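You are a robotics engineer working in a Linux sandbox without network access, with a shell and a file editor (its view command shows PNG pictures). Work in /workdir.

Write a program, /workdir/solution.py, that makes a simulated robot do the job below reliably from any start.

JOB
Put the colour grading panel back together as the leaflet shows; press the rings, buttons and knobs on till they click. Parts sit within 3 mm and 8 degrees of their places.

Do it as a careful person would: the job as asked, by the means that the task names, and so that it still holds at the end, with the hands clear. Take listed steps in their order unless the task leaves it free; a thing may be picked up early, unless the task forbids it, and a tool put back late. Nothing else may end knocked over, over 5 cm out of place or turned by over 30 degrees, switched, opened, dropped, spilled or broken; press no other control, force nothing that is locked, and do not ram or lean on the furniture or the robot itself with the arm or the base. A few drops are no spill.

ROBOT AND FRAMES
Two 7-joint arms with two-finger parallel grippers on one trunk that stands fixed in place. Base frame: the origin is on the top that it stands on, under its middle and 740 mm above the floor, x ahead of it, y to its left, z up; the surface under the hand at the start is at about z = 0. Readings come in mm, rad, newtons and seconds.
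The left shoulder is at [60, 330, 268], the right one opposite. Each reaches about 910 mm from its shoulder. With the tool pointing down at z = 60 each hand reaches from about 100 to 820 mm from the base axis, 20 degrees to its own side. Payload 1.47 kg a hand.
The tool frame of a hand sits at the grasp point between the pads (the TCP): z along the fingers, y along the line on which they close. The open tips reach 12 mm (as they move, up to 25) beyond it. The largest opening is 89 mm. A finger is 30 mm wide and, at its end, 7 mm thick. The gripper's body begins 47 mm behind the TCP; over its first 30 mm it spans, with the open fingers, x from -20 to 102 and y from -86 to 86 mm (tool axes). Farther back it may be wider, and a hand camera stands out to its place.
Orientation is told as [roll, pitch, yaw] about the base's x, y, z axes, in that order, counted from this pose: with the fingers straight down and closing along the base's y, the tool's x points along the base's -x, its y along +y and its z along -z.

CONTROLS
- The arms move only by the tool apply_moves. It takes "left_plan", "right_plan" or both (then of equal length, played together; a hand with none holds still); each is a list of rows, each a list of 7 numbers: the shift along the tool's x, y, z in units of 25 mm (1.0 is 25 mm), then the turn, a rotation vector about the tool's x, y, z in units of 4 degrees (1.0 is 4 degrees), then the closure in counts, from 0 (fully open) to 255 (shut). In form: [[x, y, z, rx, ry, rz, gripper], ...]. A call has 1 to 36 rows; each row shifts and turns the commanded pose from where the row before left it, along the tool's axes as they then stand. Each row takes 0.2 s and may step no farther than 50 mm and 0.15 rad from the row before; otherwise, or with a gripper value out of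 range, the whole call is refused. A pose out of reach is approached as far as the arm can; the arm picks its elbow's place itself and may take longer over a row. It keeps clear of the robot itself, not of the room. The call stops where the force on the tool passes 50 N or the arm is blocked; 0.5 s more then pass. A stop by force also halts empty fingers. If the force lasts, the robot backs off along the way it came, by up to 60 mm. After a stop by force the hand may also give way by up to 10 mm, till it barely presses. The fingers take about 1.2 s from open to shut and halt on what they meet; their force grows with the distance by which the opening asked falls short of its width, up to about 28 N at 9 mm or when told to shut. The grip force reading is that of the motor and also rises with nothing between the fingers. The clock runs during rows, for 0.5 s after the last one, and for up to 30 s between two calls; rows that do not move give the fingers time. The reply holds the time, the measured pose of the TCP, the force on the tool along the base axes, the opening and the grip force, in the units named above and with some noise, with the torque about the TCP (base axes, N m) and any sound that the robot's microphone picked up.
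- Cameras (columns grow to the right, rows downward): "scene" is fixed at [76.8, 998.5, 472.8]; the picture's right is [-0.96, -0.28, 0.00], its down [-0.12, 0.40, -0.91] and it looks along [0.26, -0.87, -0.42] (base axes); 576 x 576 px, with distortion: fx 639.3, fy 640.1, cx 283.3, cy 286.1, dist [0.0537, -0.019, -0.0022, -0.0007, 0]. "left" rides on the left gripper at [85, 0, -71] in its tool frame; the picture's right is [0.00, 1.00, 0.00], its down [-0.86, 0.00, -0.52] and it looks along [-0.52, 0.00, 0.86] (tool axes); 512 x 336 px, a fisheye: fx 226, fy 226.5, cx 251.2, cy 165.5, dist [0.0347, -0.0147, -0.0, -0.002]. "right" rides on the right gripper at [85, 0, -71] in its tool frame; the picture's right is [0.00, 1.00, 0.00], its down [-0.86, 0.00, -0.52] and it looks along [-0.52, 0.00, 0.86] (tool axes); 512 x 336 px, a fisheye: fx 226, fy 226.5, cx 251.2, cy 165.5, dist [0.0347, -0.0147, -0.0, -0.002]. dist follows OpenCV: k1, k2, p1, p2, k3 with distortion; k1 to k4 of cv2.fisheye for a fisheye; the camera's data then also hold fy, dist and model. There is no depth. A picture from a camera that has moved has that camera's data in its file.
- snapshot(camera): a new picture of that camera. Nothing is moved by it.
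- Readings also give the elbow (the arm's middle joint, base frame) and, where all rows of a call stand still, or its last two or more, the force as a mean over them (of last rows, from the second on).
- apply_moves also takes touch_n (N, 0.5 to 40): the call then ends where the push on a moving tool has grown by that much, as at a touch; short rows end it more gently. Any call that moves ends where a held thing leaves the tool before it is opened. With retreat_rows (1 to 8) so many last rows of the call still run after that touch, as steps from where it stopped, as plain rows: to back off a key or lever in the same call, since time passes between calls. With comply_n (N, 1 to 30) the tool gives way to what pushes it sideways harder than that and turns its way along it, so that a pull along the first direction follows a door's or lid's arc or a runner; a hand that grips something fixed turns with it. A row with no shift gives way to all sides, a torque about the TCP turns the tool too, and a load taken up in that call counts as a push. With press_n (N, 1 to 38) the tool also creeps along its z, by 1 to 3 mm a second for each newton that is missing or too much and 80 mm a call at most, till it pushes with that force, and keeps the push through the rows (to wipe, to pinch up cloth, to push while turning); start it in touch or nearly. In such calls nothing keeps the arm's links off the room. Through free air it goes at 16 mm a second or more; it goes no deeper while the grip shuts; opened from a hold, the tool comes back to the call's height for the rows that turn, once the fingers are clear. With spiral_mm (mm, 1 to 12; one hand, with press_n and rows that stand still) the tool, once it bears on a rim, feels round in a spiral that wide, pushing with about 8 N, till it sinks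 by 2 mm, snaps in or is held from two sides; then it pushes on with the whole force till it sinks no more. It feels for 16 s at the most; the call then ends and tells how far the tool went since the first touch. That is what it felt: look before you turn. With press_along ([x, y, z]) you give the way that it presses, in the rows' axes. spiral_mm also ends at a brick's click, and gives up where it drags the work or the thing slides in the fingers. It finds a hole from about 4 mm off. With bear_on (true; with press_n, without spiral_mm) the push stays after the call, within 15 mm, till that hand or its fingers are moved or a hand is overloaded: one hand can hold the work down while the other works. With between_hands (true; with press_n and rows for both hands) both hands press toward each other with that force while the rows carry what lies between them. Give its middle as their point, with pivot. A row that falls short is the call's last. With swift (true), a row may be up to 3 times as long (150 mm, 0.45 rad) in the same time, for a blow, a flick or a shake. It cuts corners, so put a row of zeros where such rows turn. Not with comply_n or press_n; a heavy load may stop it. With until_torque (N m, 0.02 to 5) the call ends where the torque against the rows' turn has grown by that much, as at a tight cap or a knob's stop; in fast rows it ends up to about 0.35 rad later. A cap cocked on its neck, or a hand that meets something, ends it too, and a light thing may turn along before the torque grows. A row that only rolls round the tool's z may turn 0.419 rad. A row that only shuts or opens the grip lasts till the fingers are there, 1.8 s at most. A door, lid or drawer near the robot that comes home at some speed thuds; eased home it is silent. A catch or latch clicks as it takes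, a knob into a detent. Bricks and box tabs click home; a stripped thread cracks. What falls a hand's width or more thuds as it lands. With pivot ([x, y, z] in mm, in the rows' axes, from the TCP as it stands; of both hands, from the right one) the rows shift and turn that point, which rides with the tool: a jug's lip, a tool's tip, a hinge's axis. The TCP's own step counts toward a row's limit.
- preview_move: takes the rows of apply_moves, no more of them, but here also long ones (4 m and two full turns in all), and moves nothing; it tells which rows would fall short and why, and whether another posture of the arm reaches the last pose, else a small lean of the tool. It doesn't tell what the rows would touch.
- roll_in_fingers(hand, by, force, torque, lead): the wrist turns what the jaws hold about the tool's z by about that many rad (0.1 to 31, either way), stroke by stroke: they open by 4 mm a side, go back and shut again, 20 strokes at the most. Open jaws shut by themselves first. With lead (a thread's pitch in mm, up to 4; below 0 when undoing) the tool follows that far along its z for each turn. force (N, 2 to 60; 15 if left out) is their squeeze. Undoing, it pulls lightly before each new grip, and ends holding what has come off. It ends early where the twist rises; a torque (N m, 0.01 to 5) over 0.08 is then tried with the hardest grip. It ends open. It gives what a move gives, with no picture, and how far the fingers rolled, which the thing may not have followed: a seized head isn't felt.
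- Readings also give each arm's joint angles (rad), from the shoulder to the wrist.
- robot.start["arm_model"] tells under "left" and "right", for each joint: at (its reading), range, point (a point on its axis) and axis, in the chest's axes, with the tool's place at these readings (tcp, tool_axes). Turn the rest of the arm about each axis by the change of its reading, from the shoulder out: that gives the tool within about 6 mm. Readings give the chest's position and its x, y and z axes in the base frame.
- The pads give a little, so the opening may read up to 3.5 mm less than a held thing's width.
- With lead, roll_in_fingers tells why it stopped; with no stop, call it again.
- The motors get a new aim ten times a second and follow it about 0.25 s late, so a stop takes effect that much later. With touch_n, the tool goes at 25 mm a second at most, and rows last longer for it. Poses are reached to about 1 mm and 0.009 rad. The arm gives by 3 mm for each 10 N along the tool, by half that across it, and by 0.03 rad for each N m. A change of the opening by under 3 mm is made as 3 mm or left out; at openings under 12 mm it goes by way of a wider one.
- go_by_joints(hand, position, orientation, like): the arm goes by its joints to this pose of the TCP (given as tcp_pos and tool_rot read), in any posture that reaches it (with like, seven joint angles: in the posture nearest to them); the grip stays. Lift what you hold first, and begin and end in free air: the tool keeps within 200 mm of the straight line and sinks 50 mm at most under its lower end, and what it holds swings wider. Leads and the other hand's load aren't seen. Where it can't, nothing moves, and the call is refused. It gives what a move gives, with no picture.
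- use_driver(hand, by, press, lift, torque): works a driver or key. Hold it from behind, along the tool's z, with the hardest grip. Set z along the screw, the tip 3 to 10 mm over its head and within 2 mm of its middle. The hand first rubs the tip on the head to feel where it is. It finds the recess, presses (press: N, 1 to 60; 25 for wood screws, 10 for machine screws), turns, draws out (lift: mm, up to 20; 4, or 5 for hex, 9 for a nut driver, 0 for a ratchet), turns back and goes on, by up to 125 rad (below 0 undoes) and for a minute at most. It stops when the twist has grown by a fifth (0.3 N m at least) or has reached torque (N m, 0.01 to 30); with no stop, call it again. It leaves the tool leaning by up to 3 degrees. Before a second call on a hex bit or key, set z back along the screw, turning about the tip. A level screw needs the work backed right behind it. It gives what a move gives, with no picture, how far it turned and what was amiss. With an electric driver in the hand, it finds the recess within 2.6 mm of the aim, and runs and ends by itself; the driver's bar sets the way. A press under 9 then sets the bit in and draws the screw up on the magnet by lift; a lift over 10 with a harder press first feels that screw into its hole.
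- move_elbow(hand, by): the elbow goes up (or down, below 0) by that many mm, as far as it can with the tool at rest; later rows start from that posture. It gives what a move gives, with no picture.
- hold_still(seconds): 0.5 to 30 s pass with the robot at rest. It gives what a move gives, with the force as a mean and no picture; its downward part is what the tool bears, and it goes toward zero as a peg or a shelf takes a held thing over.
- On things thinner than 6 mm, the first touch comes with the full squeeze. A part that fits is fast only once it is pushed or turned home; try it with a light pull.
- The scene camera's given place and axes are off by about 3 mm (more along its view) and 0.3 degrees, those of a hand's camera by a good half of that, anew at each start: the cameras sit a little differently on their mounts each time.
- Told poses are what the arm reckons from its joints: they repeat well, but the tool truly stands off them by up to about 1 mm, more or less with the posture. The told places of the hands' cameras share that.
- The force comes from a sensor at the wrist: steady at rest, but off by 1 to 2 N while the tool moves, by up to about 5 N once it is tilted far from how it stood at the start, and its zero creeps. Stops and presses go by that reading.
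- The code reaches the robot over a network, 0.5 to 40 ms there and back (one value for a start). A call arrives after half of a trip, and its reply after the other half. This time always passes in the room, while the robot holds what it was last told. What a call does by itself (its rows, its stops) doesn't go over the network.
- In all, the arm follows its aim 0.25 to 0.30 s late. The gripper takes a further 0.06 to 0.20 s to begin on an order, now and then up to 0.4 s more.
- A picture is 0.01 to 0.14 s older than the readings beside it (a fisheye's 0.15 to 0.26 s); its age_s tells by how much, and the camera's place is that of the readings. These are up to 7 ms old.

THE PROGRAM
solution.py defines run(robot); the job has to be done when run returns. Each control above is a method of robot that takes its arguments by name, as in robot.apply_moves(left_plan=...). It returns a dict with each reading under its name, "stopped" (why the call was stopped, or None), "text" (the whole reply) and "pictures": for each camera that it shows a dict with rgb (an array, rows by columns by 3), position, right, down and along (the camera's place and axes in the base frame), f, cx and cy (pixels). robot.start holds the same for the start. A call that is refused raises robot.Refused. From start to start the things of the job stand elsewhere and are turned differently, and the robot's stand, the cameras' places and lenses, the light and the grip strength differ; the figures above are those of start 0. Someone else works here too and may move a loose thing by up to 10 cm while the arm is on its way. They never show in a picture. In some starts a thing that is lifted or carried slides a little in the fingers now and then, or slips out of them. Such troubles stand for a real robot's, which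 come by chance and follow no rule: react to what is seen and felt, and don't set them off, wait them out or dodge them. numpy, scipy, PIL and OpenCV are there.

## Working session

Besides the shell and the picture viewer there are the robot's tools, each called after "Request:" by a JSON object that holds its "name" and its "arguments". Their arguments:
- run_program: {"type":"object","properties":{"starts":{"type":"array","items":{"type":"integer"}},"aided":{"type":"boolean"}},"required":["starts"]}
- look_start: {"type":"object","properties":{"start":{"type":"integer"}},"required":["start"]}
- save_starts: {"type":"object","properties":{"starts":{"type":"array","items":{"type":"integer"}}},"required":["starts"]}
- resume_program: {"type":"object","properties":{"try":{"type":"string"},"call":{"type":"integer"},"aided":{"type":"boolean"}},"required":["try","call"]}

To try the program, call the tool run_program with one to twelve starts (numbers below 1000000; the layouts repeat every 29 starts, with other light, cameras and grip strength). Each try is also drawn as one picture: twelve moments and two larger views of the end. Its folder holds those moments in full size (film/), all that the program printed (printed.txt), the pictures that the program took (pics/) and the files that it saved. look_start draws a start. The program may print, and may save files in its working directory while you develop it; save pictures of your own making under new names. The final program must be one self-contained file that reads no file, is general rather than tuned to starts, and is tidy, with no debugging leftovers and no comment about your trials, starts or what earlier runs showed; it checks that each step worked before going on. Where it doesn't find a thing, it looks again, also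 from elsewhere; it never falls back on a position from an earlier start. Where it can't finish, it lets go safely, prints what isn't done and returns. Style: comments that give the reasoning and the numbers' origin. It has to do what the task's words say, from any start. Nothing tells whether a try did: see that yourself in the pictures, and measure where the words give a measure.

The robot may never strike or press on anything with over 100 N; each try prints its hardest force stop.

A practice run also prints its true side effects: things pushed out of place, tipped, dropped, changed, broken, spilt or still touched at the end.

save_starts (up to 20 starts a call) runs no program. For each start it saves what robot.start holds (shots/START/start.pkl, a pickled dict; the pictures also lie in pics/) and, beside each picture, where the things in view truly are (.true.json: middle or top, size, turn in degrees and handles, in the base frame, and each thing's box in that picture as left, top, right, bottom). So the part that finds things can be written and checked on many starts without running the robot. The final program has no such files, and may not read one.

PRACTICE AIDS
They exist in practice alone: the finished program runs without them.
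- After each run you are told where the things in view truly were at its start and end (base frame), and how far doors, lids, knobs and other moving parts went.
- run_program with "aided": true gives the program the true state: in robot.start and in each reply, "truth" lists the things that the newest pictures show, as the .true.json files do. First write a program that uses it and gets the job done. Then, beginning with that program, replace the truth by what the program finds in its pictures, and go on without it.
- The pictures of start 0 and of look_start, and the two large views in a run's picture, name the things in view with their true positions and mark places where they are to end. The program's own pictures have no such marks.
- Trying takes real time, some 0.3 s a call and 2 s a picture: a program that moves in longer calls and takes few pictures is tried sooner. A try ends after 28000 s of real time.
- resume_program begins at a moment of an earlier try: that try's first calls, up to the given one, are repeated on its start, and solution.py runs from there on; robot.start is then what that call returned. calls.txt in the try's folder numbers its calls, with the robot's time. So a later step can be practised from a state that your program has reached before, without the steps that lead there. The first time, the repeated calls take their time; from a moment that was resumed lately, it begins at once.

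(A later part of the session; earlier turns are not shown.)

```bash
cd /workdir && cat src/g_job.py
```

```text
# ---------------------------------------------------------------- the job
SHAPES = {"ball": "ball", "ring": "ring", "button": "small", "knob": "small"}
# Where the TCP stands for the survey, 200 mm up with the camera ahead of it: each view takes in
# about 300 by 400 mm well, and they overlap.
SURVEY = {"left": [(235, 480), (455, 480), (455, 240), (235, 240)],
          "right": [(235, -240), (235, -480), (455, -480), (455, -240), (455, 0), (235, 0)]}


class Job:
    def __init__(self, robot):
        self.robot = robot
        self.left, self.right = self.hands = Hand(robot, "left"), Hand(robot, "right")
        self.seats = [Seat(kind, colour, uv) for kind in KIT for colour, uv in zip(KIT[kind], SEATS[kind])]
        self.room = None
        self.blanks = []       # spots that turned out to be no part

    # ------------------------------------------------------------ getting about
    def park(self, hand):
        """Out to its own side and up, where it is in nobody's way."""
        if hand.parked:
            return
        pose = Pose(np.array([260.0, 520.0 * hand.side, 260.0]), DOWN)
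        pose.axes = attitude(hand.outward(pose))
        raised = hand.aim.shifted(UP * max(200 - hand.aim.point[2], 0))
        hand.want_opening(OPEN)
        hand.move([raised] + hand.sweep(raised, pose), exact=False)
        if norm(hand.pose.point - pose.point) > 20:
            self.robot.go_by_joints(hand=hand.name, position=list(pose.point),
                                    orientation=[0.0, 0.0, float(wrap(yaw_and_lean(pose.axes)[0]))])
            hand.play(hand.still())
        hand.parked = True

    def go(self, hand, options, opening=None, stages=lambda pose: [pose]):
        """Moves to the first of the options that the arm can reach, and returns it. stages(option)
        gives the pose to go to now, and those that have to be in reach after it."""
        self.park(self.left if hand is self.right else self.right)
        opening = (lambda option: hand.opening) if opening is None else opening
        for option in itertools.islice(options, 40):
            goal, *later = stages(option)
            route = self.room.route(hand, goal, opening(option))
            if route and hand.can_follow(route + later):
                hand.want_opening(opening(option))
                hand.move(route)
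                return option
        raise Trouble(f"the {hand.name} hand finds no way there")

    def view_of(self, hand, target, offset=np.zeros(3), height=95.0):
        self.go(hand, viewpoints(hand, self.room, target, offset, height), lambda pose: OPEN)
        return hand.look()

    # ------------------------------------------------------------ the survey
    def sweep_table(self, hand, places, height=200.0):
        self.park(self.left if hand is self.right else self.right)
        hand.want_opening(OPEN)
        views = []
        for place in places:
            raised = hand.aim.shifted(UP * max(height - hand.aim.point[2], 0))
            hand.move([raised] + hand.sweep(raised, Pose(at_height(place, height), attitude(np.pi))), exact=False)
            views.append(hand.look())
        return views

    def calibrate(self, hand, survey):
        """Fits the hand's camera mount to the panel's labels, seen with the hand turned both ways."""
        middle, views = self.room.panel.place((0, 0)), []
        for twist in (1.2, -1.2):
            poses = [Pose(at_height(middle - axes[:, 0] * 40, 130.0), axes) for axes in
                     (attitude(hand.outward(Pose(middle, DOWN)) + twist * share) for share in (1, 0.6, 0.2))]
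            self.go(hand, poses)
            views.append(hand.look())
        panel, agreed = settle_panel(self.room.panel, views + survey, (4, 2), camera=hand.camera)
        if agreed < 8:
            raise Trouble("the panel's labels don't agree with its place")
        self.room.panel = panel

    def read_plan(self):
        """Takes the colour of each seat from the leaflet's picture "from above"."""
        leaflet, views = self.room.leaflet, []
        for back, height in ((90, 150.0), (60, 120.0)):
            views.append(self.view_of(self.right, leaflet.place(leaflet.PLAN), -level(leaflet.yaw) * back, height))
            plan = read_leaflet(views[-1], find_leaflet(views, self.room.mat) or leaflet)
            if plan:
                for seat, colour in zip(self.seats, itertools.chain(*plan.values())):
                    seat.colour = colour
                return
        print("The leaflet's colours can't be made out; going by the kit's usual order.")

    def survey(self):
        views = {hand: [] for hand in self.hands}
        for height in (200.0, 260.0):
            for hand in self.hands:
                views[hand] += self.sweep_table(hand, SURVEY[hand.name], height)
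                hand.camera.balance(views[hand])
            every = views[self.left] + views[self.right]
            mat, panel = find_mat(every), find_panel(every)
            leaflet = mat and find_leaflet(every, mat)
            if leaflet and panel:
                break
        else:
            raise Trouble("the mat, the panel or the leaflet is not to be found")
        self.room = Room(mat, panel, leaflet, self.seats)
        self.calibrate(self.right, views[self.right])
        self.read_plan()
        self.calibrate(self.left, views[self.left])
        self.room.mat = fit_mat_edges(mat, every, 8)
        self.note_parts(every)
        # A ball may lie on its stand; a stand without its ball shows as a round spot that is no part.
        self.room.stands = [part.middle for part in self.room.loose if part.kind == "ball" and
                            self.room.mat.outside(part.middle) < -20] + find_stands(every, self.room)

    def note_parts(self, views, on_panel=False):
        """Replaces what is known of the loose parts by what these views show, where they show it well."""
        room = self.room
        found = find_parts(views, room, False)
        if on_panel:
            found += find_parts(views, room, True, room.seated())
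        found = [part for part in found
                 if part.promise > 0.6 or all(norm((part.middle - blank)[:2]) > 10 for blank in self.blanks)]
        room.loose = found + [old for old in room.loose if not any(overlap(old, part) for part in found) and not any(
            view.steepness(old.middle) > 0.85 for view in best_views(views, old.middle, 1))]

    # ------------------------------------------------------------ finding a part again
    def look_over(self, point):
        hand = min(self.hands, key=lambda hand: hand.radius(point))
        with contextlib.suppress(Trouble):
            self.note_parts([self.view_of(hand, at_height(point, MAT_TOP), height=150.0)], on_panel=True)

    def accounted_for(self, seat):
        """Whether a clear enough loose part is known for every empty seat like this one."""
        def alike(things):
            return sum((thing.kind, thing.colour) == (seat.kind, seat.colour) for thing in things)

        return alike(p for p in self.room.loose if p.promise > 0.55) >= alike(s for s in self.seats if not s.filled)

    def hunt(self, seat, place):
        """Looks for a part where it went missing, then all round: it may be 100 mm off, or have rolled."""
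        for offset in [np.zeros(3)] + [level(a) * 110 for a in np.arange(4) * np.pi / 2]:
            self.look_over(place + offset)
            if self.accounted_for(seat):
                return

    def searches(self, seat):
        """Ever wider searches of the whole table; yields after each."""
        hands = self.hands if SIZE[seat.kind][0] > 20 else self.hands[::-1]
        for hand in hands:
            self.note_parts(self.sweep_table(hand, SURVEY[hand.name]), on_panel=True)
            yield True
        for hand, x, y in itertools.product(hands, (130, 330, 530, -10), (90, 270, 450, 630)):
            self.look_over(np.array([x, y * hand.side, 0.0]))
            yield True

    def candidates(self, seat):
        """The loose things that may be this seat's part, the likeliest first."""
        def rating(part):
            if (part.kind, part.colour) == (seat.kind, seat.colour):
                return part.promise + 2 * part.examined
            pale = part.colour in ("white", "silver")
            alike = (seat.kind, seat.colour) in kinds_for(SHAPES[part.kind], "pale" if pale else part.colour)
            return 0.5 * min(part.promise, 0.7) - 0.3 * part.share if alike and not part.examined else -1

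        return sorted((part for part in self.room.loose if rating(part) > 0), key=rating, reverse=True)

    # ------------------------------------------------------------ picking
    def replace(self, old, new):
        self.room.loose = [part for part in self.room.loose if part is not old and not (new and overlap(part, new))]
        if new:
            new.promise, new.examined = max(old.promise, 0.6), True
            self.room.loose.append(new)
        return new

    def examine(self, hand, part):
        """Looks at a part from close by until its kind and pose are clear. None if it isn't there."""
        views, fit, offset = [], None, np.zeros(3)
        for count in range(1, 5):
            guess = fit if fit and fit.share > 0.1 else part
            views.append(self.view_of(hand, guess.middle, offset))
            fit = identify(SHAPES[part.kind], guess.middle, 9 if count > 1 else 12, views, self.room)
            if fit is None or fit.share < (-0.12 if count == 1 else -0.04):
                fit = None
                break
            end_seen = turn_top_out(fit)
            if end_seen and (count > 2 or (fit.share > (0.2 if count == 1 else 0.1)
                                           and (fit.tilt() < 0.02 and fit.lead > 5 or count == 2))):
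                break
            # Next from the side: a lying part along its axis, from the end that the mat's rim leaves free.
            toward = at_height(unit(fit.axes[:2, 2]), 0.0) if 0.2 < fit.tilt() < 2.9 else level(count * 2.1)
            if abs(fit.axes[2, 2]) < 0.6:
                toward *= max((1, -1), key=lambda sign: min(abs(self.room.mat.outside(fit.middle + sign * 20 * toward)), 9)
                              * (self.room.height(fit.middle + sign * 20 * toward) < fit.middle[2] - 4)
                              + hand.radius(fit.middle + sign * 130 * toward).clip(0, 300) / 50) * (-1) ** (count - 1)
            offset = toward * (130 if abs(fit.axes[2, 2]) < 0.6 else 70 * (-1) ** (count - 1))
        if fit and not any(overlap(fit, seated) for seated in self.room.seated() if seated.kind == fit.kind):
            return self.replace(part, fit)
        self.blanks.append(part.middle)
        self.replace(part, None)
        if part.promise > 0.55:
            raise Missing(part, part.middle, "is no longer where it was")
        return None

    def reaches(self, hand, seat):
        return 215 < hand.radius(self.room.panel.place(seat.uv)) < 680

    def hand_for(self, part, seat):
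        """The hand that takes a part: if it can, one that also reaches the seat."""
        def cost(hand):
            other = self.left if hand is self.right else self.right
            reach = hand.radius(part.middle)
            awkward = reach > 640 or other.radius(part.middle) < 230 or (part.middle[0] < 150 and part.middle[1] * hand.side < 0)
            return reach + 2000 * awkward + 1000 * (not self.reaches(hand, seat)) + 60 * hand.parked

        return min(self.hands, key=cost)

    def pick(self, hand, part, seat, failed):
        """Takes the examined part and lifts it. Returns the grasp."""
        def choices():
            return grasps(hand, self.room, part, self.reaches(hand, seat), failed)

        for _ in range(3):
            grasp = self.go(hand, choices(), lambda g: g.opening, lambda g: [g.pose.back(HOVER), g.pose])
            # From here the part is seen closest, and a last time before the fingers come down on it.
            view = hand.look()
            now = identify(SHAPES[part.kind], part.middle, 6, [view], self.room)
            if now is None or now.share < min(part.share - 0.2, 0.1):
                self.replace(part, None)
                raise Missing(part, part.middle, "is no longer where it was")
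            # One view tells only what is across its line of sight.
            if norm(np.cross(now.middle - part.middle, unit(view.eye - part.middle))) > 2.5 and now.share > 0.15:
                self.replace(part, now)
                raise Trouble(f"the {part.colour} {part.kind} has moved")
            now = fit_part(part.kind, part.colour, part.middle, 4, [view] + part.views, self.room)
            turn_top_out(now)
            same = not differ(part.kind, (part.middle, part.axes), (now.middle, now.axes))
            shift, part = now.middle - part.middle, self.replace(part, now)
            if same:
                break
        else:
            raise Trouble(f"the {part.colour} {part.kind} looks different each time")
        goal = grasp.pose.shifted(shift)
        failed.append(grasp)
        if norm(shift) > 1:
            hand.move([goal.back(HOVER - 10)])
        if hand.feel(goal) and norm(hand.pose.point - goal.point) > 1.5:
            raise Trouble("the fingers met something on the way down")
        hand.set_opening(0)
        if abs(hand.opening - grasp.width) > 3:
            raise Trouble(f"the fingers closed to {hand.opening:.1f} mm, not on the {part.kind}")
        failed.pop()
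        # The fingers centre the part and square it up.
        held = hand.aim.holds(part)
        held.middle[1] = 0.0
        if held.kind != "ball":
            square = np.abs(held.axes[1]).argmax() if held.kind == "button" or abs(held.axes[1, 2]) > 0.7 else None
            borne = unit(held.axes[1] * [1, 1, 0]) if square is None else np.eye(3)[square] * np.sign(held.axes[1, square])
            held.axes = turn(swing(held.axes @ borne, np.array([0, 1.0, 0]))) @ held.axes
        hand.held = held
        self.room.loose.remove(part)
        hand.move([hand.aim.back(8).shifted(UP * 12)], exact=False)
        return grasp

    def let_go(self, hand, gap=12):
        """Opens the fingers a little and lifts them clear. Returns the part as it was held."""
        part, hand.held = hand.pose.carries(hand.held), None
        hand.set_opening(hand.opening + gap)
        hand.move([hand.aim.shifted(UP * 28)], exact=False)
        return part

    def set_down(self, hand, seat):
        """Sets the held part down on a free spot of the mat, upright if it can, to take it anew."""
        taker = hand if self.reaches(hand, seat) else self.left if hand is self.right else self.right
        spots = free_spots(hand, self.room, taker, self.room.panel.place(seat.uv))
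        pose = self.go(hand, spots, stages=lambda pose: [pose.shifted(UP * 20), pose])
        hand.feel(pose.shifted(-UP * 0.5), 3.5, 1.5)
        part = self.let_go(hand, 14)
        part.middle[2], part.promise = MAT_TOP + SIZE[part.kind][1], 1.5
        self.room.loose.append(part)

    # ------------------------------------------------------------ seating
    def sight_panel(self, hand, view):
        """Corrects the panel's place by the labels in this view, which also takes out the error
        that the arm has in this posture. False if they don't fit."""
        cover = self.room.seated() + ([hand.pose.carries(hand.held)] if hand.held else [])
        for slacks in ((2.5, 1.5), (10, 2)):
            panel, agreed = settle_panel(self.room.panel, [view], slacks, cover)
            if agreed >= 2:
                self.room.panel = panel
                return True
        return False

    def find_panel_again(self, hand):
        """From straight above its middle, and if it has been moved far, from all round."""
        middle = self.room.panel.place((0, 20))
        if self.sight_panel(hand, self.view_of(hand, middle, height=120.0)):
            return
        places = [(x, np.clip(middle[1] + y, *sorted((-150 * hand.side, 480 * hand.side))))
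                  for x, y in ((270, -100), (440, -100), (440, 100), (270, 100))]
        panel = find_panel(self.sweep_table(hand, places, 170.0))
        if not panel:
            raise Trouble("the panel is not to be found")
        self.room.panel = panel

    def insert(self, hand, seat):
        """Carries the held part to its seat and puts it on. False if it has to be taken anew."""
        kind = seat.kind
        # How far above home the part is when it can first touch; for a ball, when the tips are
        # 1.5 mm over the collar.
        first_touch = (POSTS["ring"][1] + 1.5 + GRIP_DEPTH[kind] if kind == "ball"
                       else POSTS[kind][1] + SIZE[kind][1]) - SEATED[kind]
        for last_try in (False, True):
            pose = self.go(hand, seatings(hand, self.room, seat),
                           stages=lambda pose: [pose.shifted(UP * (first_touch + 18)), pose])
            view = hand.look()
            if self.sight_panel(hand, view) or last_try:
                break
            self.find_panel_again(hand)
        if has_slid(hand.held, view):
            return False
        axes = pose.axes
        if kind == "button":
            yaw = yaw_and_lean(axes)[0]
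            axes = attitude(yaw + wrap(4 * (self.room.panel.yaw - yaw)) / 4)
        home = Pose(seat.part(self.room.panel).middle - axes @ hand.held.middle, axes)

        def above():
            return hand.pose.point[2] - home.point[2]

        hand.move([home.shifted(UP * (first_touch + 16))])
        if hand.feel(home.shifted(UP * (first_touch if kind == "ball" else -3)), 5, 1.5) and above() > first_touch + 5:
            raise Trouble("something is in the way on the seat")
        clicked = False
        if kind in ("button", "knob") or (kind == "ring" and above() > 3):
            # A ring slides in the fingers before it clicks, so it is only worked onto its collar.
            clicked = hand.work_in(12 if kind == "ring" else 20)
            if not clicked and above() > first_touch / 2 + 0.7:
                hand.move([hand.aim.shifted(UP * 25)], exact=False)
                return False
        place = hand.pose.carries(hand.held).middle
        self.let_go(hand)
        if clicked or (kind != "ball" and self.press_home(hand, seat, place)):
            seat.filled = True
        elif kind == "ball" and self.shows(seat, [hand.look()]):
            seat.filled = True
        else:
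            raise Missing(seat, place, "isn't home")
        return True

    def press_home(self, hand, seat, place):
        """Presses on the top of a part that is on its seat but hasn't clicked: on a ring with a
        finger on each side of the ball, else with the fingers shut."""
        opening = 41 if seat.kind == "ring" else 0
        axes = attitude(yaw_and_lean(hand.aim.axes)[0])
        top = Pose(at_height(place, SEATED[seat.kind] + 1.5 + SIZE[seat.kind][1] + tip_reach(opening)), axes)
        hand.move([top.shifted(UP * 16)])
        hand.set_opening(opening)
        for newtons in (25, 33):
            hand.move([top.shifted(UP * 3)])
            clicked = hand.press(newtons)
            hand.move([hand.aim.shifted(UP * 15)], exact=False)
            if clicked:
                return True
        return False

    def shows(self, seat, views):
        """Whether the views show this seat's colour where its part's top should be. White and
        silver have to be clearly brighter than the panel round them."""
        part = seat.part(self.room.panel)
        top = part.middle + UP * SIZE[seat.kind][1] * (0.8 if seat.kind == "ball" else 1)
        radii = {"ball": (4, 9), "ring": (23, 25)}.get(seat.kind, (6, 7))
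        for view in best_views(views, top, 2):
            colours = samples_round(top, radii, [view])
            panel = samples_round(self.room.panel.place(np.array(seat.uv) * 0.8), (25, 35), [view])
            if len(colours) >= 24 and len(panel) and (colour_at(top, radii, [view]) == seat.colour if seat.colour in HUES
                                                     else np.percentile(colours, 35) > 1.35 * np.percentile(panel, 30)):
                return True
        return False

    def recover(self, hand, seat):
        """After a mishap: gets the hand clear, with nothing in it, and into its usual posture."""
        for _ in range(3):
            with contextlib.suppress(Trouble):
                if hand.pose.point[2] < 110:
                    hand.set_opening(hand.opening + 12 if hand.opening > 4 else 0)
                    hand.move([hand.aim.back(25)], exact=False)
                if hand.held:
                    self.set_down(hand, seat)
                break
        if not hand.held:
            self.park(hand)

    def attempt(self, seat, part, failed):
        """One try with this loose part; it may end with the part set down for a better grasp."""
        hand = self.hand_for(part, seat)
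        part = self.examine(hand, part)
        if not part or (part.kind, part.colour) != (seat.kind, seat.colour):
            return
        home = seat.part(self.room.panel)
        if norm(part.middle - home.middle) < 4 and part.tilt() < 0.15:
            # It is on its seat already. If the hardest press brings no click, it had clicked before.
            self.go(hand, seatings(hand, self.room, seat), stages=lambda pose: [pose.shifted(UP * 40), pose])
            if seat.kind != "ball":
                self.press_home(hand, seat, part.middle)
            seat.filled = self.shows(seat, [hand.look()])
            self.replace(part, None)
        elif not (self.pick(hand, part, seat, failed).direct and self.insert(hand, seat)):
            self.set_down(hand, seat)

    def fill(self, seat):
        """Gets this seat's part onto it, whatever it takes on the way."""
        failed, searches, troubles = [], self.searches(seat), 0
        for _ in range(40):
            try:
                while not self.candidates(seat):
                    if not next(searches, False):
                        return
                self.attempt(seat, self.candidates(seat)[0], failed)
            except Trouble as trouble:
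                print(f"{seat.colour} {seat.kind}: {trouble}")
                troubles += 1
                for hand in self.hands:
                    if not hand.parked:
                        self.recover(hand, seat)
                if any(hand.held for hand in self.hands):
                    raise
                if isinstance(trouble, Missing):
                    self.hunt(seat, trouble.place)
            if seat.filled or troubles > 8:
                return

    def assemble(self):
        self.survey()
        for kind in KIT:
            todo = [seat for seat in self.seats if seat.kind == kind]
            # From the side where the parts lie, so that no ball is carried over an empty well.
            source = np.mean([part.middle for part in self.room.loose if part.kind == kind] or [np.zeros(3)], 0)
            for seat in sorted(todo, key=lambda seat: norm(self.room.panel.place(seat.uv) - source)):
                if kind != "ring" or any(s.filled for s in self.seats if s.kind == "ball" and s.uv == seat.uv):
                    self.fill(seat)


def run(robot):
    job = Job(robot)
    try:
        job.assemble()
    except (Trouble, robot.Refused) as trouble:
        print("Stopped:", trouble)
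    for hand in job.hands:
        with contextlib.suppress(Trouble, robot.Refused):
            job.park(hand)
    missing = [f"{seat.colour} {seat.kind}" for seat in job.seats if not seat.filled]
    print("Not done: " + ", ".join(missing) if missing else "The panel is put together.")
```

```bash
cd /workdir && cat src/c_fit.py src/d_find.py
```

```text
# ---------------------------------------------------------------- fitting a part to pictures
# A white button on the grey table differs from it by its edges alone, so all parts are found by
# laying their edges over the pictures, in every pose in which they can rest.
BINS = 12       # directions of an edge, 15 degrees each
NEUTRAL = 0.3   # an edge weaker than this counts against a pose


def polygon_edges(points, face, pieces, printed):
    """Rows of (point, tangent, the normals of the two faces that meet there, length) round a
    level outline that runs anticlockwise."""
    rows = []
    for a, b in zip(points, np.roll(points, -1, 0)):
        wall = face if printed else unit(np.cross(b - a, UP))
        for t in (np.arange(pieces) + 0.5) / pieces:
            rows.append(np.r_[a + (b - a) * t, unit(b - a), face, wall, norm(b - a) / pieces])
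    return rows


def regular(sides, half_width, z, phase=0.0):
    """The corners of a regular polygon whose sides lie half_width from its middle."""
    angles = phase + (2 * np.arange(sides) + 1) * np.pi / sides
    return np.array([level(a) * half_width / np.cos(np.pi / sides) + UP * z for a in angles])


def model_edges(kind, colour):
    wide, high = SIZE[kind]
    sides, pieces = {"button": (4, 5), "knob": (20, 1), "ring": (32, 1)}[kind]
    rows = [row for s in (1, -1) for row in polygon_edges(regular(sides, wide, s * high), s * UP, pieces, False)]
    if kind == "ring":
        rows += polygon_edges(regular(24, RING_BORE, high), UP, 1, True)
    elif kind == "knob":
        rows += polygon_edges(regular(8, 3.2, -high), -UP, 1, True)
    else:
        for a in np.arange(4) * np.pi / 2:
            rows += [np.r_[(level(a) + level(a + np.pi / 2)) * wide + UP * z, UP, level(a), level(a + np.pi / 2), 4]
                     for z in (-4, 0, 4)]
        rows += polygon_edges(regular(4, 4.3, -high), -UP, 2, True)
        # The printed signs: a square, a diamond, a dot, and a cross that a small square stands for.
        sides, half, phase = {"white": (4, 3.6, 0), "yellow": (4, 3.3, np.pi / 4),
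                              "red": (8, 4.2, 0), "green": (4, 1.4, 0)}[colour]
        rows += polygon_edges(regular(sides, half, high, phase), UP, 8 // sides, True)
    return np.array(rows)


def visible_edges(kind, edges, middles, axes, eye):
    """For many poses at once: points on the part's edges, their tangents and their weights
    (the length that each stands for, 0 where it is hidden)."""
    wide, high = SIZE[kind]
    sight = unit(eye - middles)
    if kind == "ball":
        across = unit(np.cross(sight, [1.0, 0, 0]))[:, None]
        other = np.cross(sight[:, None], across)
        angles = (np.arange(32) * np.pi / 16)[:, None]
        # The outline of a near ball is a smaller circle, in front of its middle.
        near = (wide / norm(eye - middles))[:, None, None]
        spokes = np.cos(angles) * across + np.sin(angles) * other
        points = middles[:, None] + wide * (np.sqrt(1 - near ** 2) * spokes + near * sight[:, None])
        return points, np.cross(sight[:, None], spokes), np.full(points.shape[:2], wide * np.pi / 16)
    points, tangents, first, second = (edges[:, i:i + 3] @ axes.transpose(0, 2, 1) for i in (0, 3, 6, 9))
    points = points + middles[:, None]
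    rays = unit(eye - points)
    facing = np.maximum((first * rays).sum(-1), (second * rays).sum(-1))
    weights = edges[:, 12] * np.clip(facing / 0.25, 0, 1)
    if kind != "button":
        axis = axes[:, None, :, 2]
        side = unit(np.cross(axis, sight[:, None])) * wide
        line = middles[:, None] + axis * np.linspace(-0.8, 0.8, 5)[:, None] * high
        points = np.concatenate([points, line + side, line - side], 1)
        tangents = np.concatenate([tangents, np.repeat(axis, 10, 1)], 1)
        weights = np.concatenate([weights, np.full((len(axes), 10), 0.4 * high)], 1)
    return points, tangents, weights


def edge_strengths(colours, seen, pixel):
    """How clearly an edge of each direction shows (0 to 1) in a patch in which a pixel of the
    picture covers this many cells. The cameras blur colour more than brightness, so each is
    taken at its own scale."""
    grey = colours @ np.float32([0.3, 0.59, 0.11])
    light = cv2.GaussianBlur(grey, (0, 0), 4 * pixel)[..., None] + 20
    angles = np.arange(BINS, dtype=np.float32)[:, None, None] * np.pi / BINS
    c, s = np.cos(angles), np.sin(angles)
    missing = 1.0
    for channels, fine, wide, least in ((grey, 0.65, 3.5, 0.006), (colours[..., ::2] - grey[..., None], 0.8, 6.0, 0.014)):
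        smooth = cv2.GaussianBlur(channels, (0, 0), fine * pixel)
        down, right = (np.atleast_3d(cv2.Sobel(smooth, cv2.CV_32F, dx, 1 - dx)) * np.float32(pixel / 8) / light
                       for dx in (0, 1))
        dd, rr, dr = (down * down).sum(-1), (right * right).sum(-1), (down * right).sum(-1)
        grain = np.sqrt(np.median((dd + rr)[seen])) if seen.any() else 1.0
        slopes = np.sqrt(np.maximum(dd * c * c + rr * s * s + 2 * dr * c * s, 0))
        # Shadows fall off slowly and edges quickly: what stands above the local mean is edge.
        broad = cv2.GaussianBlur(np.sqrt(dd + rr), (0, 0), wide * pixel)
        crest = cv2.dilate(np.sqrt(dd + rr), np.ones((2 * int(1.5 * fine * pixel + 0.5) + 1,) * 2, np.uint8))
        slopes = np.maximum(slopes - 0.6 * np.roll(slopes, BINS // 2, 0), 0)
        clear = np.maximum(crest - 0.7 * broad, 0) ** 2
        missing = missing * (1 - clear / (clear + max(2.2 * grain, least) ** 2) * (slopes / (crest + 1e-9)) ** 2)
    return (1 - missing).astype(np.float32)


class Patch:
    """The edges that one view shows on a plane through a part. frame holds the plane's axes."""
    STEP = 0.5

    def __init__(self, view, origin, frame, radius, cover=()):
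        self.origin, self.frame, self.eye = origin, frame, view.eye
        self.half = int(radius / self.STEP)
        points = grid(origin - (frame[:, 0] + frame[:, 1]) * self.half * self.STEP,
                      frame[:, 0] * self.STEP, frame[:, 1] * self.STEP, *[2 * self.half + 1] * 2)
        mask = view.clear.copy()
        for outline in cover:
            view.paint_out(mask, outline)
        colours, seen = view.sample(points, mask)
        distance = norm(self.eye - origin)
        slant = abs(unit(self.eye - origin) @ frame[:, 2])
        pixel = distance / view.focal[0] / np.sqrt(slant)
        strengths = edge_strengths(colours, seen, pixel / self.STEP)
        # The mat's rim runs straight through the whole patch; an edge along it tells nothing.
        lines = np.maximum(np.median(strengths, 1, keepdims=True), np.median(strengths, 2, keepdims=True))
        trust = cv2.erode(seen.astype(np.uint8), np.ones((5, 5), np.uint8)) * np.clip(1.3 - 3 * lines, 0, 1)
        self.trust = (trust * slant / max(pixel, 0.7)).astype(np.float32)
        self.gain = (strengths - NEUTRAL) * self.trust

    def cells(self, kind, edges, middles, axes):
        """Where the edges of these poses fall: direction bin, row, column, and their weights."""
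        points, tangents, weights = visible_edges(kind, edges, middles, axes, self.eye)
        eye = (self.eye - self.origin) @ self.frame
        rays, tangents = (points - self.eye) @ self.frame, tangents @ self.frame
        spots = (eye[:2] - rays[..., :2] * (eye[2] / rays[..., 2:])) / self.STEP + self.half
        flat = tangents[..., :2] - rays[..., :2] * (tangents[..., 2:] / rays[..., 2:])
        bins = np.rint(np.arctan2(-flat[..., 0], flat[..., 1]) * BINS / np.pi).astype(int) % BINS
        return bins, spots[..., 0], spots[..., 1], weights * np.minimum(norm(flat), 1)

    def read(self, layers, bins, rows, columns, weights):
        size = 2 * self.half + 1
        rows = np.clip(rows, 0, size - 1) + bins * size
        values = cv2.remap(layers.reshape(-1, size), columns.astype(np.float32), rows.astype(np.float32),
                           cv2.INTER_LINEAR)
        return (values * weights).sum(1)

    def soften(self, mm):
        """The gains, spread so that an edge this far off still scores."""
        reach = np.ones((2 * int(mm / self.STEP) + 1,) * 2, np.uint8)
        return np.array([cv2.GaussianBlur(cv2.dilate(layer, reach), (0, 0), mm / self.STEP) for layer in self.gain])


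def attitudes(kind, leaning):
    """The ways a part may stand, about 15 degrees apart: on its faces, and if leaning, all others."""
    if kind == "ball":
        return np.eye(3)[None]
    tilts = np.arange(0, 181, 15) if leaning else np.array([0, 90, 180])
    found = []
    for tilt in np.radians(tilts[tilts <= 30] if kind == "ring" else tilts):
        count = max(1, round(24 * np.sin(tilt)))
        square = kind == "button" and (leaning or count == 1)
        for toward, spin in itertools.product(np.arange(count) * 2 * np.pi / count, range(6 if square else 1)):
            found.append(turn(UP * toward) @ turn([0, tilt, 0]) @ turn(UP * spin * np.pi / 12))
    return np.array(found)


def unsteadiness(kind, axes):
    """The angle by which these poses are off resting on a face (or on a knob's side)."""
    up = np.abs(axes[:, 2, :])
    if kind == "ball":
        return np.zeros(len(axes))
    nearest = up.max(1) if kind == "button" else np.maximum(up[:, 2], norm(up[:, :2]))
    return np.arccos(np.minimum(nearest, 1))


def climb(judge, middles, axes, spreads, rng):
    """Improves each pose by rounds of small random changes; spreads holds (mm, rad) per round."""
    count, tries = len(middles), 60
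    for mm, rad in spreads:
        steps = rng.normal(size=(count, tries, 6)) * np.repeat([mm, rad], 3)
        steps[:, 0] = 0
        turns = Rotation.from_rotvec(steps[..., 3:].reshape(-1, 3)).as_matrix().reshape(count, tries, 3, 3)
        scores = judge((middles[:, None] + steps[..., :3]).reshape(-1, 3),
                       (turns @ axes[:, None]).reshape(-1, 3, 3)).reshape(count, tries)
        best = np.take_along_axis(steps, np.argsort(-scores)[:, :6, None], 1).mean(1)
        middles, axes = middles + best[:, :3], Rotation.from_rotvec(best[:, 3:]).as_matrix() @ axes
    return middles, axes


def refine(kind, edges, patches, middles, axes, prior):
    """Climbs from rough poses to the best near each. Returns middles, axes, scores, and the
    share of the greatest possible score that each reaches."""
    rng = np.random.default_rng(0)

    def scores(layers, m, a):
        return sum(p.read(layer, *p.cells(kind, edges, m, a)) for p, layer in zip(patches, layers))

    sharp = [p.gain for p in patches]
    for layers, spreads in (([p.soften(0.6) for p in patches], [(1.0, 0.09)] * 3 + [(0.6, 0.06)] * 2),
                            (sharp, [(0.45, 0.045)] * 3 + [(0.25, 0.025)] * 3 + [(0.12, 0.012)] * 2)):
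        middles, axes = climb(lambda m, a: scores(layers, m, a) + prior(m, a), middles, axes, spreads, rng)
    total = scores(sharp, middles, axes) + prior(middles, axes)
    return middles, axes, total, total / (scores([p.trust for p in patches], middles, axes) + 20)


def differ(kind, first, second):
    """Whether two poses are quite different ones, as far as a grip is concerned."""
    if norm(first[0] - second[0]) > 4:
        return True
    if kind == "ball":
        return False
    cosines = first[1].T @ second[1]
    return cosines[2, 2] < np.cos(0.3) or (kind == "button" and np.abs(cosines[0, :2]).max() < np.cos(0.25))


def fit_part(kind, colour, guess, slack, views, ground):
    """The pose in which a part within slack of guess fits the views best.
    ground is the Ground that it rests on."""
    wide, high = SIZE[kind]
    edges = None if kind == "ball" else model_edges(kind, colour)
    frame = ground.mat.axes()
    floors = ground.levels_near(guess, slack + wide + 3)
    origin = at_height(guess, np.mean(floors) + high)
    cover = ground.cover(floors[0] == PANEL_TOP)
    patches = [Patch(view, origin, frame, slack + 1.6 * wide + 14, cover) for view in views]
    may_lean = len(floors) > 1 or floors[0] == PANEL_TOP

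    # All attitudes at all places on a 1.5 mm grid. A shift of the part shifts its outline alike.
    all_axes = attitudes(kind, may_lean)
    cells = int(slack / 1.5)
    shifts = (np.moveaxis(np.indices((2 * cells + 1,) * 2), 0, -1) - cells) * 1.5 @ frame[:, :2].T
    windows = [sliding_window_view(np.pad(p.soften(0.8), ((0, 0), (3 * cells,) * 2, (3 * cells,) * 2)),
                                   (6 * cells + 1,) * 2, (1, 2))[..., ::3, ::3] for p in patches]
    rough = []
    for floor in floors:
        axes = all_axes if floor == floors[0] else all_axes[unsteadiness(kind, all_axes) < 0.01]
        middles = at_height(np.tile(guess[:2], (len(axes), 1)), floor + reach_along(kind, axes, UP))
        score = np.zeros((len(axes), *shifts.shape[:2]), np.float32)
        for patch, window in zip(patches, windows):
            bins, rows, columns, weights = patch.cells(kind, edges, middles, axes)
            rows, columns = (np.clip(np.rint(i).astype(int), 0, 2 * patch.half) for i in (rows, columns))
            for k in range(bins.shape[1]):
                score += window[bins[:, k], rows[:, k], columns[:, k]] * weights[:, k, None, None].astype(np.float32)
        score = score.reshape(len(axes), -1)
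        middles = middles + shifts.reshape(-1, 3)[score.argmax(1)]
        rough += zip(score.max(1) + 0.3 * ground.likelihood(kind, middles, axes, len(views)), middles, axes)

    starts = []
    for _, *pose in sorted(rough, key=lambda r: -r[0])[:150]:
        if len(starts) < (1 if kind == "ball" else 8) and all(differ(kind, pose, other) for other in starts):
            starts.append(pose)
    middles, axes, totals, shares = refine(kind, edges, patches, *map(np.array, zip(*starts)),
                                           lambda m, a: ground.likelihood(kind, m, a, len(views)))
    best = totals.argmax()
    rivals = [totals[i] for i in range(len(totals)) if differ(kind, (middles[best], axes[best]), (middles[i], axes[i]))]
    return ground.settle(Part(kind, colour, middles[best], np.eye(3) if kind == "ball" else axes[best], totals[best],
                              shares[best], totals[best] - max(rivals, default=0.0), list(views)))


class Ground:
    """What parts rest on or against: table, mat, panel and leaflet."""

    def __init__(self, mat, panel, leaflet):
        self.mat, self.panel, self.leaflet = mat, panel, leaflet

    def height(self, points):
        return np.where(self.panel.outside(points) < 0, PANEL_TOP, np.where(self.mat.outside(points) < 0, MAT_TOP, 0.0))

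    def levels_near(self, point, radius):
        """The heights, rising, of the surfaces on which something within radius may rest."""
        if self.panel.outside(point) < 0:
            return [PANEL_TOP]
        outside = self.mat.outside(point)
        return [0.0] * bool(outside > -radius) + [MAT_TOP] * bool(outside < radius)

    def cover(self, on_panel):
        """The outlines of what can hide a part or be taken for one: the leaflet and, for parts
        beside it, the panel."""
        tiles = [corners([u, v, MAT_TOP - PANEL_TOP], [u + PANEL_HALF[0] / 2, v + PANEL_HALF[1], 0])
                 for u in np.arange(-2, 2) * PANEL_HALF[0] / 2 for v in (-PANEL_HALF[1], 0) if not on_panel]
        return self.leaflet.outlines() + [self.panel.place(tile[:, :2], tile[:, 2]) for tile in tiles]

    def resting(self, kind, middles, axes):
        """For each pose: the height above its support, and its angle off standing flat (0 where
        it may lean), under whichever way of resting suits it best."""
        low = middles[:, 2] - reach_along(kind, axes, UP)
        rim, tilt = self.mat.outside(middles), unsteadiness(kind, axes)
        on_panel = self.panel.outside(middles) < 0
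        # Nothing stays on the mat with its middle much beyond the rim.
        gap = low - np.where(on_panel, PANEL_TOP, np.where(rim < 4, MAT_TOP, 0.0))
        if kind == "ball":
            return gap, tilt, np.zeros(len(gap), bool)
        # Leaning on the mat's rim, a part has its foot on the table; on the panel it may lean on a stem.
        propped_gap = np.where(on_panel, np.minimum(gap, 0) + np.maximum(gap - 10, 0), low)
        may_lean = ((rim > -1) & (rim < SIZE[kind][0] + 3)) | on_panel
        leans = may_lean & ((propped_gap / 0.8) ** 2 + 3 < (gap / 0.8) ** 2 + (tilt / 0.035) ** 2)
        return np.where(leans, propped_gap, gap), np.where(leans, 0, tilt), leans

    def likelihood(self, kind, middles, axes, weight):
        """0 for poses that rest flat, below 0 for those that lean, hover or sink in."""
        gap, tilt, leans = self.resting(kind, middles, axes)
        return -0.6 * weight * (np.minimum((gap / 0.8) ** 2, 25) + np.minimum((tilt / 0.035) ** 2, 25) + 3 * leans)

    def settle(self, part):
        """Sets a fitted part exactly on its support. Pictures tell its distance least well, so it
        slides along the steepest line of sight."""
        gap, tilt, leans = (value[0] for value in self.resting(part.kind, part.middle[None], part.axes[None]))
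        if not leans and 0 < tilt < 0.12:
            up = part.axes[2]
            if part.kind == "button" or abs(up[2]) > 0.7:
                face = np.eye(3)[np.abs(up).argmax()] * np.sign(up)
            else:
                face = unit(up * [1, 1, 0])
            part.axes = turn(swing(part.axes @ face, UP)) @ part.axes
            gap = self.resting(part.kind, part.middle[None], part.axes[None])[0][0]
        if abs(gap) < 5:
            sight = unit(max(part.views, key=lambda v: v.sharpness(part.middle)).eye - part.middle)
            part.middle = part.middle - sight * gap / sight[2]
        return part


# ---------------------------------------------------------------- finding the parts


def samples_round(middle, radii, views):
    """The colours that the views show on level rings round this point."""
    points = middle + np.array([[level(a) * r for a in np.arange(24) * np.pi / 12] for r in radii])
    return np.vstack([colours[seen] for colours, seen in (view.sample(points) for view in views)])


def colour_at(middle, radii, views):
    """The name of the colour on rings round this point: a hue, "pale", or None for anything else."""
    colours = samples_round(middle, radii, views)
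    if len(colours) < 12:
        return None
    hue, saturation = hue_and_saturation(colours)
    # The mat and the brass stands have the orange ball's hue, but are duller than 0.55.
    shares = {name: np.mean((np.abs(wrap(np.radians(hue - h))) < np.radians(13 if h < 60 else 22))
                            & (saturation > np.where((hue > 12) & (hue < 44), 0.58, 0.38)) & (colours.max(1) > 35))
              for name, h in HUES.items()}
    name = max(shares, key=shares.get)
    if shares[name] > 0.4:
        return name
    return "pale" if np.mean((saturation < 0.2) & (colours.mean(1) > 60)) > 0.5 else None


def kinds_for(shape, colour):
    """The (kind, colour) of the job's parts that a round spot of this shape and colour can be."""
    names = ("white", "silver") if colour == "pale" else (colour,)
    kinds = ("button", "knob") if shape == "small" else (shape,)
    return [(kind, c) for kind in kinds for c in names if c in KIT[kind]]


def round_spots(views, ground, on_panel):
    """Places where the views show a roughly round outline of a part's size: (score, shape, point)."""
    chart = Chart(1.5, 0.0)
    inside = ground.panel.outside(chart.points) < 0
    floor = np.where(ground.mat.outside(chart.points) < 0, MAT_TOP, 0.0)
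    # The outline that shows best lies about 15 mm above the support.
    chart.points[..., 2] = 15 + (PANEL_TOP if on_panel else cv2.GaussianBlur(floor, (0, 0), 8))
    shapes = {"small": (10.3,), "sign": (3.6,), "ball": (23.0,), "ring": (RING_BORE, 29.0)}
    totals = {shape: np.zeros(floor.shape, np.float32) for shape in shapes}
    weights = np.full(floor.shape, 0.03, np.float32)
    for view in views:
        centre = ((view.eye[:2] - chart.LOW) / chart.step).astype(int)
        reach = int(1.3 * view.eye[2] / chart.step)
        window = tuple(slice(max(c - reach, 0), c + reach) for c in centre)
        points = chart.points[window]
        mask = view.clear.copy()
        for outline in ground.cover(on_panel):
            view.paint_out(mask, outline)
        colours, seen = view.sample(points, mask)
        seen = cv2.erode(seen.astype(np.uint8), np.ones((3, 3), np.uint8))
        strengths = edge_strengths(colours, seen > 0, view.eye[2] / view.focal[0] / chart.step) * seen
        strengths = [cv2.dilate(layer, np.ones((3, 3), np.uint8)) for layer in strengths]
        weight = (view.steepness(points) ** 5 * cv2.blur(seen.astype(np.float32), (15, 15)) ** 3).astype(np.float32)
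        weights[window] += weight
        for shape, radii in shapes.items():
            arcs = np.array([sum(np.roll(strengths[k % BINS], np.rint(-level(k * np.pi / BINS)[:2] * r / chart.step)
                                         .astype(int), (0, 1)) for r in radii) for k in range(2 * BINS)]) / len(radii)
            # Two parallel lines are no part: the weaker directions count most.
            across = (arcs[:BINS] + arcs[BINS:]).reshape(4, 3, *seen.shape).mean(1) / 2
            totals[shape][window] += weight * cv2.dilate((across.mean(0) + across.min(0)) / 2, np.ones((3, 3), np.uint8))
    allowed = (inside == on_panel) & (ground.leaflet.inside(at_height(chart.points, 0.0)) < 0)
    for base, radius in [(b, 68) for b in BASES.values()] + [(np.zeros(2), 55)]:
        allowed &= norm(chart.points[..., :2] - base) > radius
    # A white button's black sign often shows better than its outline.
    totals["small"] = np.maximum(totals["small"], (totals["small"] + cv2.dilate(totals.pop("sign"), None)) / 2)
    spots = []
    for shape in totals:
        score = cv2.GaussianBlur(totals[shape] / weights, (0, 0), 1.2) * allowed
        peaks = (score == cv2.dilate(score, np.ones((17, 17), np.uint8))) & (score > 0.24)
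        spots += [(score[i], shape, chart.points[i]) for i in zip(*np.nonzero(peaks))]
    return sorted(spots, key=lambda spot: -spot[0])


def best_views(views, point, count):
    """The views that show this point most sharply, without a finger in the way."""
    round_it = point + np.array([[level(a) * 12 for a in np.arange(8) * np.pi / 4]])
    rated = [(view.sharpness(point) * view.sample(round_it)[1].mean() ** 2, i) for i, view in enumerate(views)]
    best = sorted(rated, reverse=True)[:count]
    return [views[i] for rating, i in best if rating > max(0.25, 0.45 * best[0][0])]


def identify(shape, point, slack, views, ground):
    """The part at this point, of whichever kind fits best, or None."""
    radii = {"small": (6.0, 7.0), "ball": (8.0, 14.0), "ring": (23.0, 25.0)}[shape]
    fits = [fit_part(kind, colour, point, slack, views, ground)
            for kind, colour in kinds_for(shape, colour_at(point, radii, views[:1]))]
    if not fits:
        return None
    best, *others = sorted(fits, key=lambda part: -part.score)
    best.lead = min([best.lead] + [best.score - other.score for other in others])
    return best


def overlap(first, second):
    return norm(first.middle - second.middle) < 0.8 * (SIZE[first.kind][0] + SIZE[second.kind][0])


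def find_parts(views, ground, on_panel=False, known=()):
    """All that looks like a part, the clearest first. From this far a faint one may be nothing,
    or another kind; a closer look decides."""
    found = []
    for roundness, shape, point in round_spots(views, ground, on_panel)[:70]:
        certain = [part for part in found if part.share > 0.15 and (shape == "small" or part.kind in ("ball", "ring"))]
        if any(norm((point - part.middle)[:2]) < SIZE[part.kind][0] + 4 for part in [*known, *certain]):
            continue
        near = best_views(views, point, 3)
        part = identify(shape, point, 7.5 if shape == "small" else 12, near, ground) if near else None
        if part and max(roundness, roundness + part.share) > 0.3:
            part.promise = roundness + part.share
            found.append(part)
    kept = []
    for part in sorted(found, key=lambda p: -p.promise * SIZE[p.kind][0] ** 0.5):
        if not any(overlap(part, other) for other in [*known, *kept]):
            kept.append(part)
    return sorted(kept, key=lambda p: -p.promise)


def find_stands(views, room):
    """Round things on the mat that are no parts."""
    return [point for roundness, shape, point in round_spots(views, room, False)
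            if shape == "small" and roundness > 0.3 and room.mat.outside(point) < -15
            and all(part.distance(point) > 12 for part in room.loose)]


def end_contrast(part, view):
    """Of the part's end that faces this view: which end it is (1 top, -1 bottom, as fitted), how
    well it shows, and its darkest and brightest spot near the middle over the brightness round them."""
    facing = unit(view.eye - part.middle) @ part.axes[:, 2]
    end = 1 if facing > 0 else -1
    face = grid(np.array([-8.0, -8.0, end * SIZE[part.kind][1]]), np.array([0.5, 0, 0]), np.array([0, 0.5, 0]), 33, 33)
    points = part.middle + face @ part.axes.T
    colours, seen = view.sample(points)
    grey, radius = cv2.blur(colours.mean(-1), (3, 3)) + 5, norm(face[..., :2])
    spots = grey[radius < 2.3] / np.median(grey[(radius > 6) & (radius < 8)])
    return end, abs(facing) * view.sharpness(part.middle) * seen[radius < 6].all(), spots.min(), spots.max()


def turn_top_out(part):
    """Decides which end of a knob or button is its top, since their outlines don't tell: the
    bottom has a dark hole. Returns whether a view showed an end well enough."""
    if part.kind in ("ball", "ring"):
        return True
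    end, quality, darkest, brightest = max((end_contrast(part, view) for view in part.views), key=lambda e: e[1])
    if part.kind == "knob":
        is_top = darkest > 0.78
    elif part.colour in ("red", "green"):
        is_top = brightest * darkest > 1
    else:
        # The black sign is darker than the hole, into which the pale walls throw light.
        is_top = darkest < 0.3 or (darkest < 0.55 and end > 0)
    if quality > 0.3 and is_top != (end > 0):
        part.axes = part.axes * [1, -1, -1]
    return quality > 0.45


def fit_held(held, view):
    """Where the held part sits between the fingers now, in the tool's frame, or None if it isn't
    to be seen. One view hardly tells a shift across the pads from one along them; its weight pulls
    it along them, so that is the looser tie."""
    tool = Pose(view.tcp, view.tool)
    expected = tool.carries(held)
    edges = None if held.kind == "ball" else model_edges(held.kind, held.colour)
    patch = Patch(view, expected.middle, view.tool, 2 * SIZE[held.kind][0] + 25)

    def prior(middles, axes):
        shift = (middles - expected.middle) @ view.tool / [0.8, 0.4, 3.0]
        spin = Rotation.from_matrix(axes @ expected.axes.T).as_rotvec() @ view.tool / [0.015, 0.06, 0.015]
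        return -0.8 * (np.log1p(shift ** 2).sum(1) + np.log1p(spin ** 2).sum(1)) - (shift[:, 1] ** 2) / 2

    starts = [(expected.middle + view.tool[:, 2] * slide, turn(view.tool[:, 1] * pitch) @ expected.axes)
              for slide in (-2, 0, 3, 6) for pitch in (-0.3, 0, 0.3)]
    middles, axes, totals, shares = refine(held.kind, edges, [patch], *map(np.array, zip(*starts)), prior)
    best = totals.argmax()
    return tool.holds(held.moved(middles[best], axes[best])) if shares[best] > 0.05 else None


def has_slid(held, view):
    """Whether the part has clearly shifted or tilted between the fingers since it was taken."""
    seen = fit_held(held, view)
    if seen is None:
        return False
    across_sight = norm(np.cross(seen.middle - held.middle, unit(held.middle - CAMERA)))
    return across_sight > 2.5 or (held.kind != "ball" and norm(seen.axes[:2, 2]) > 0.2)
```

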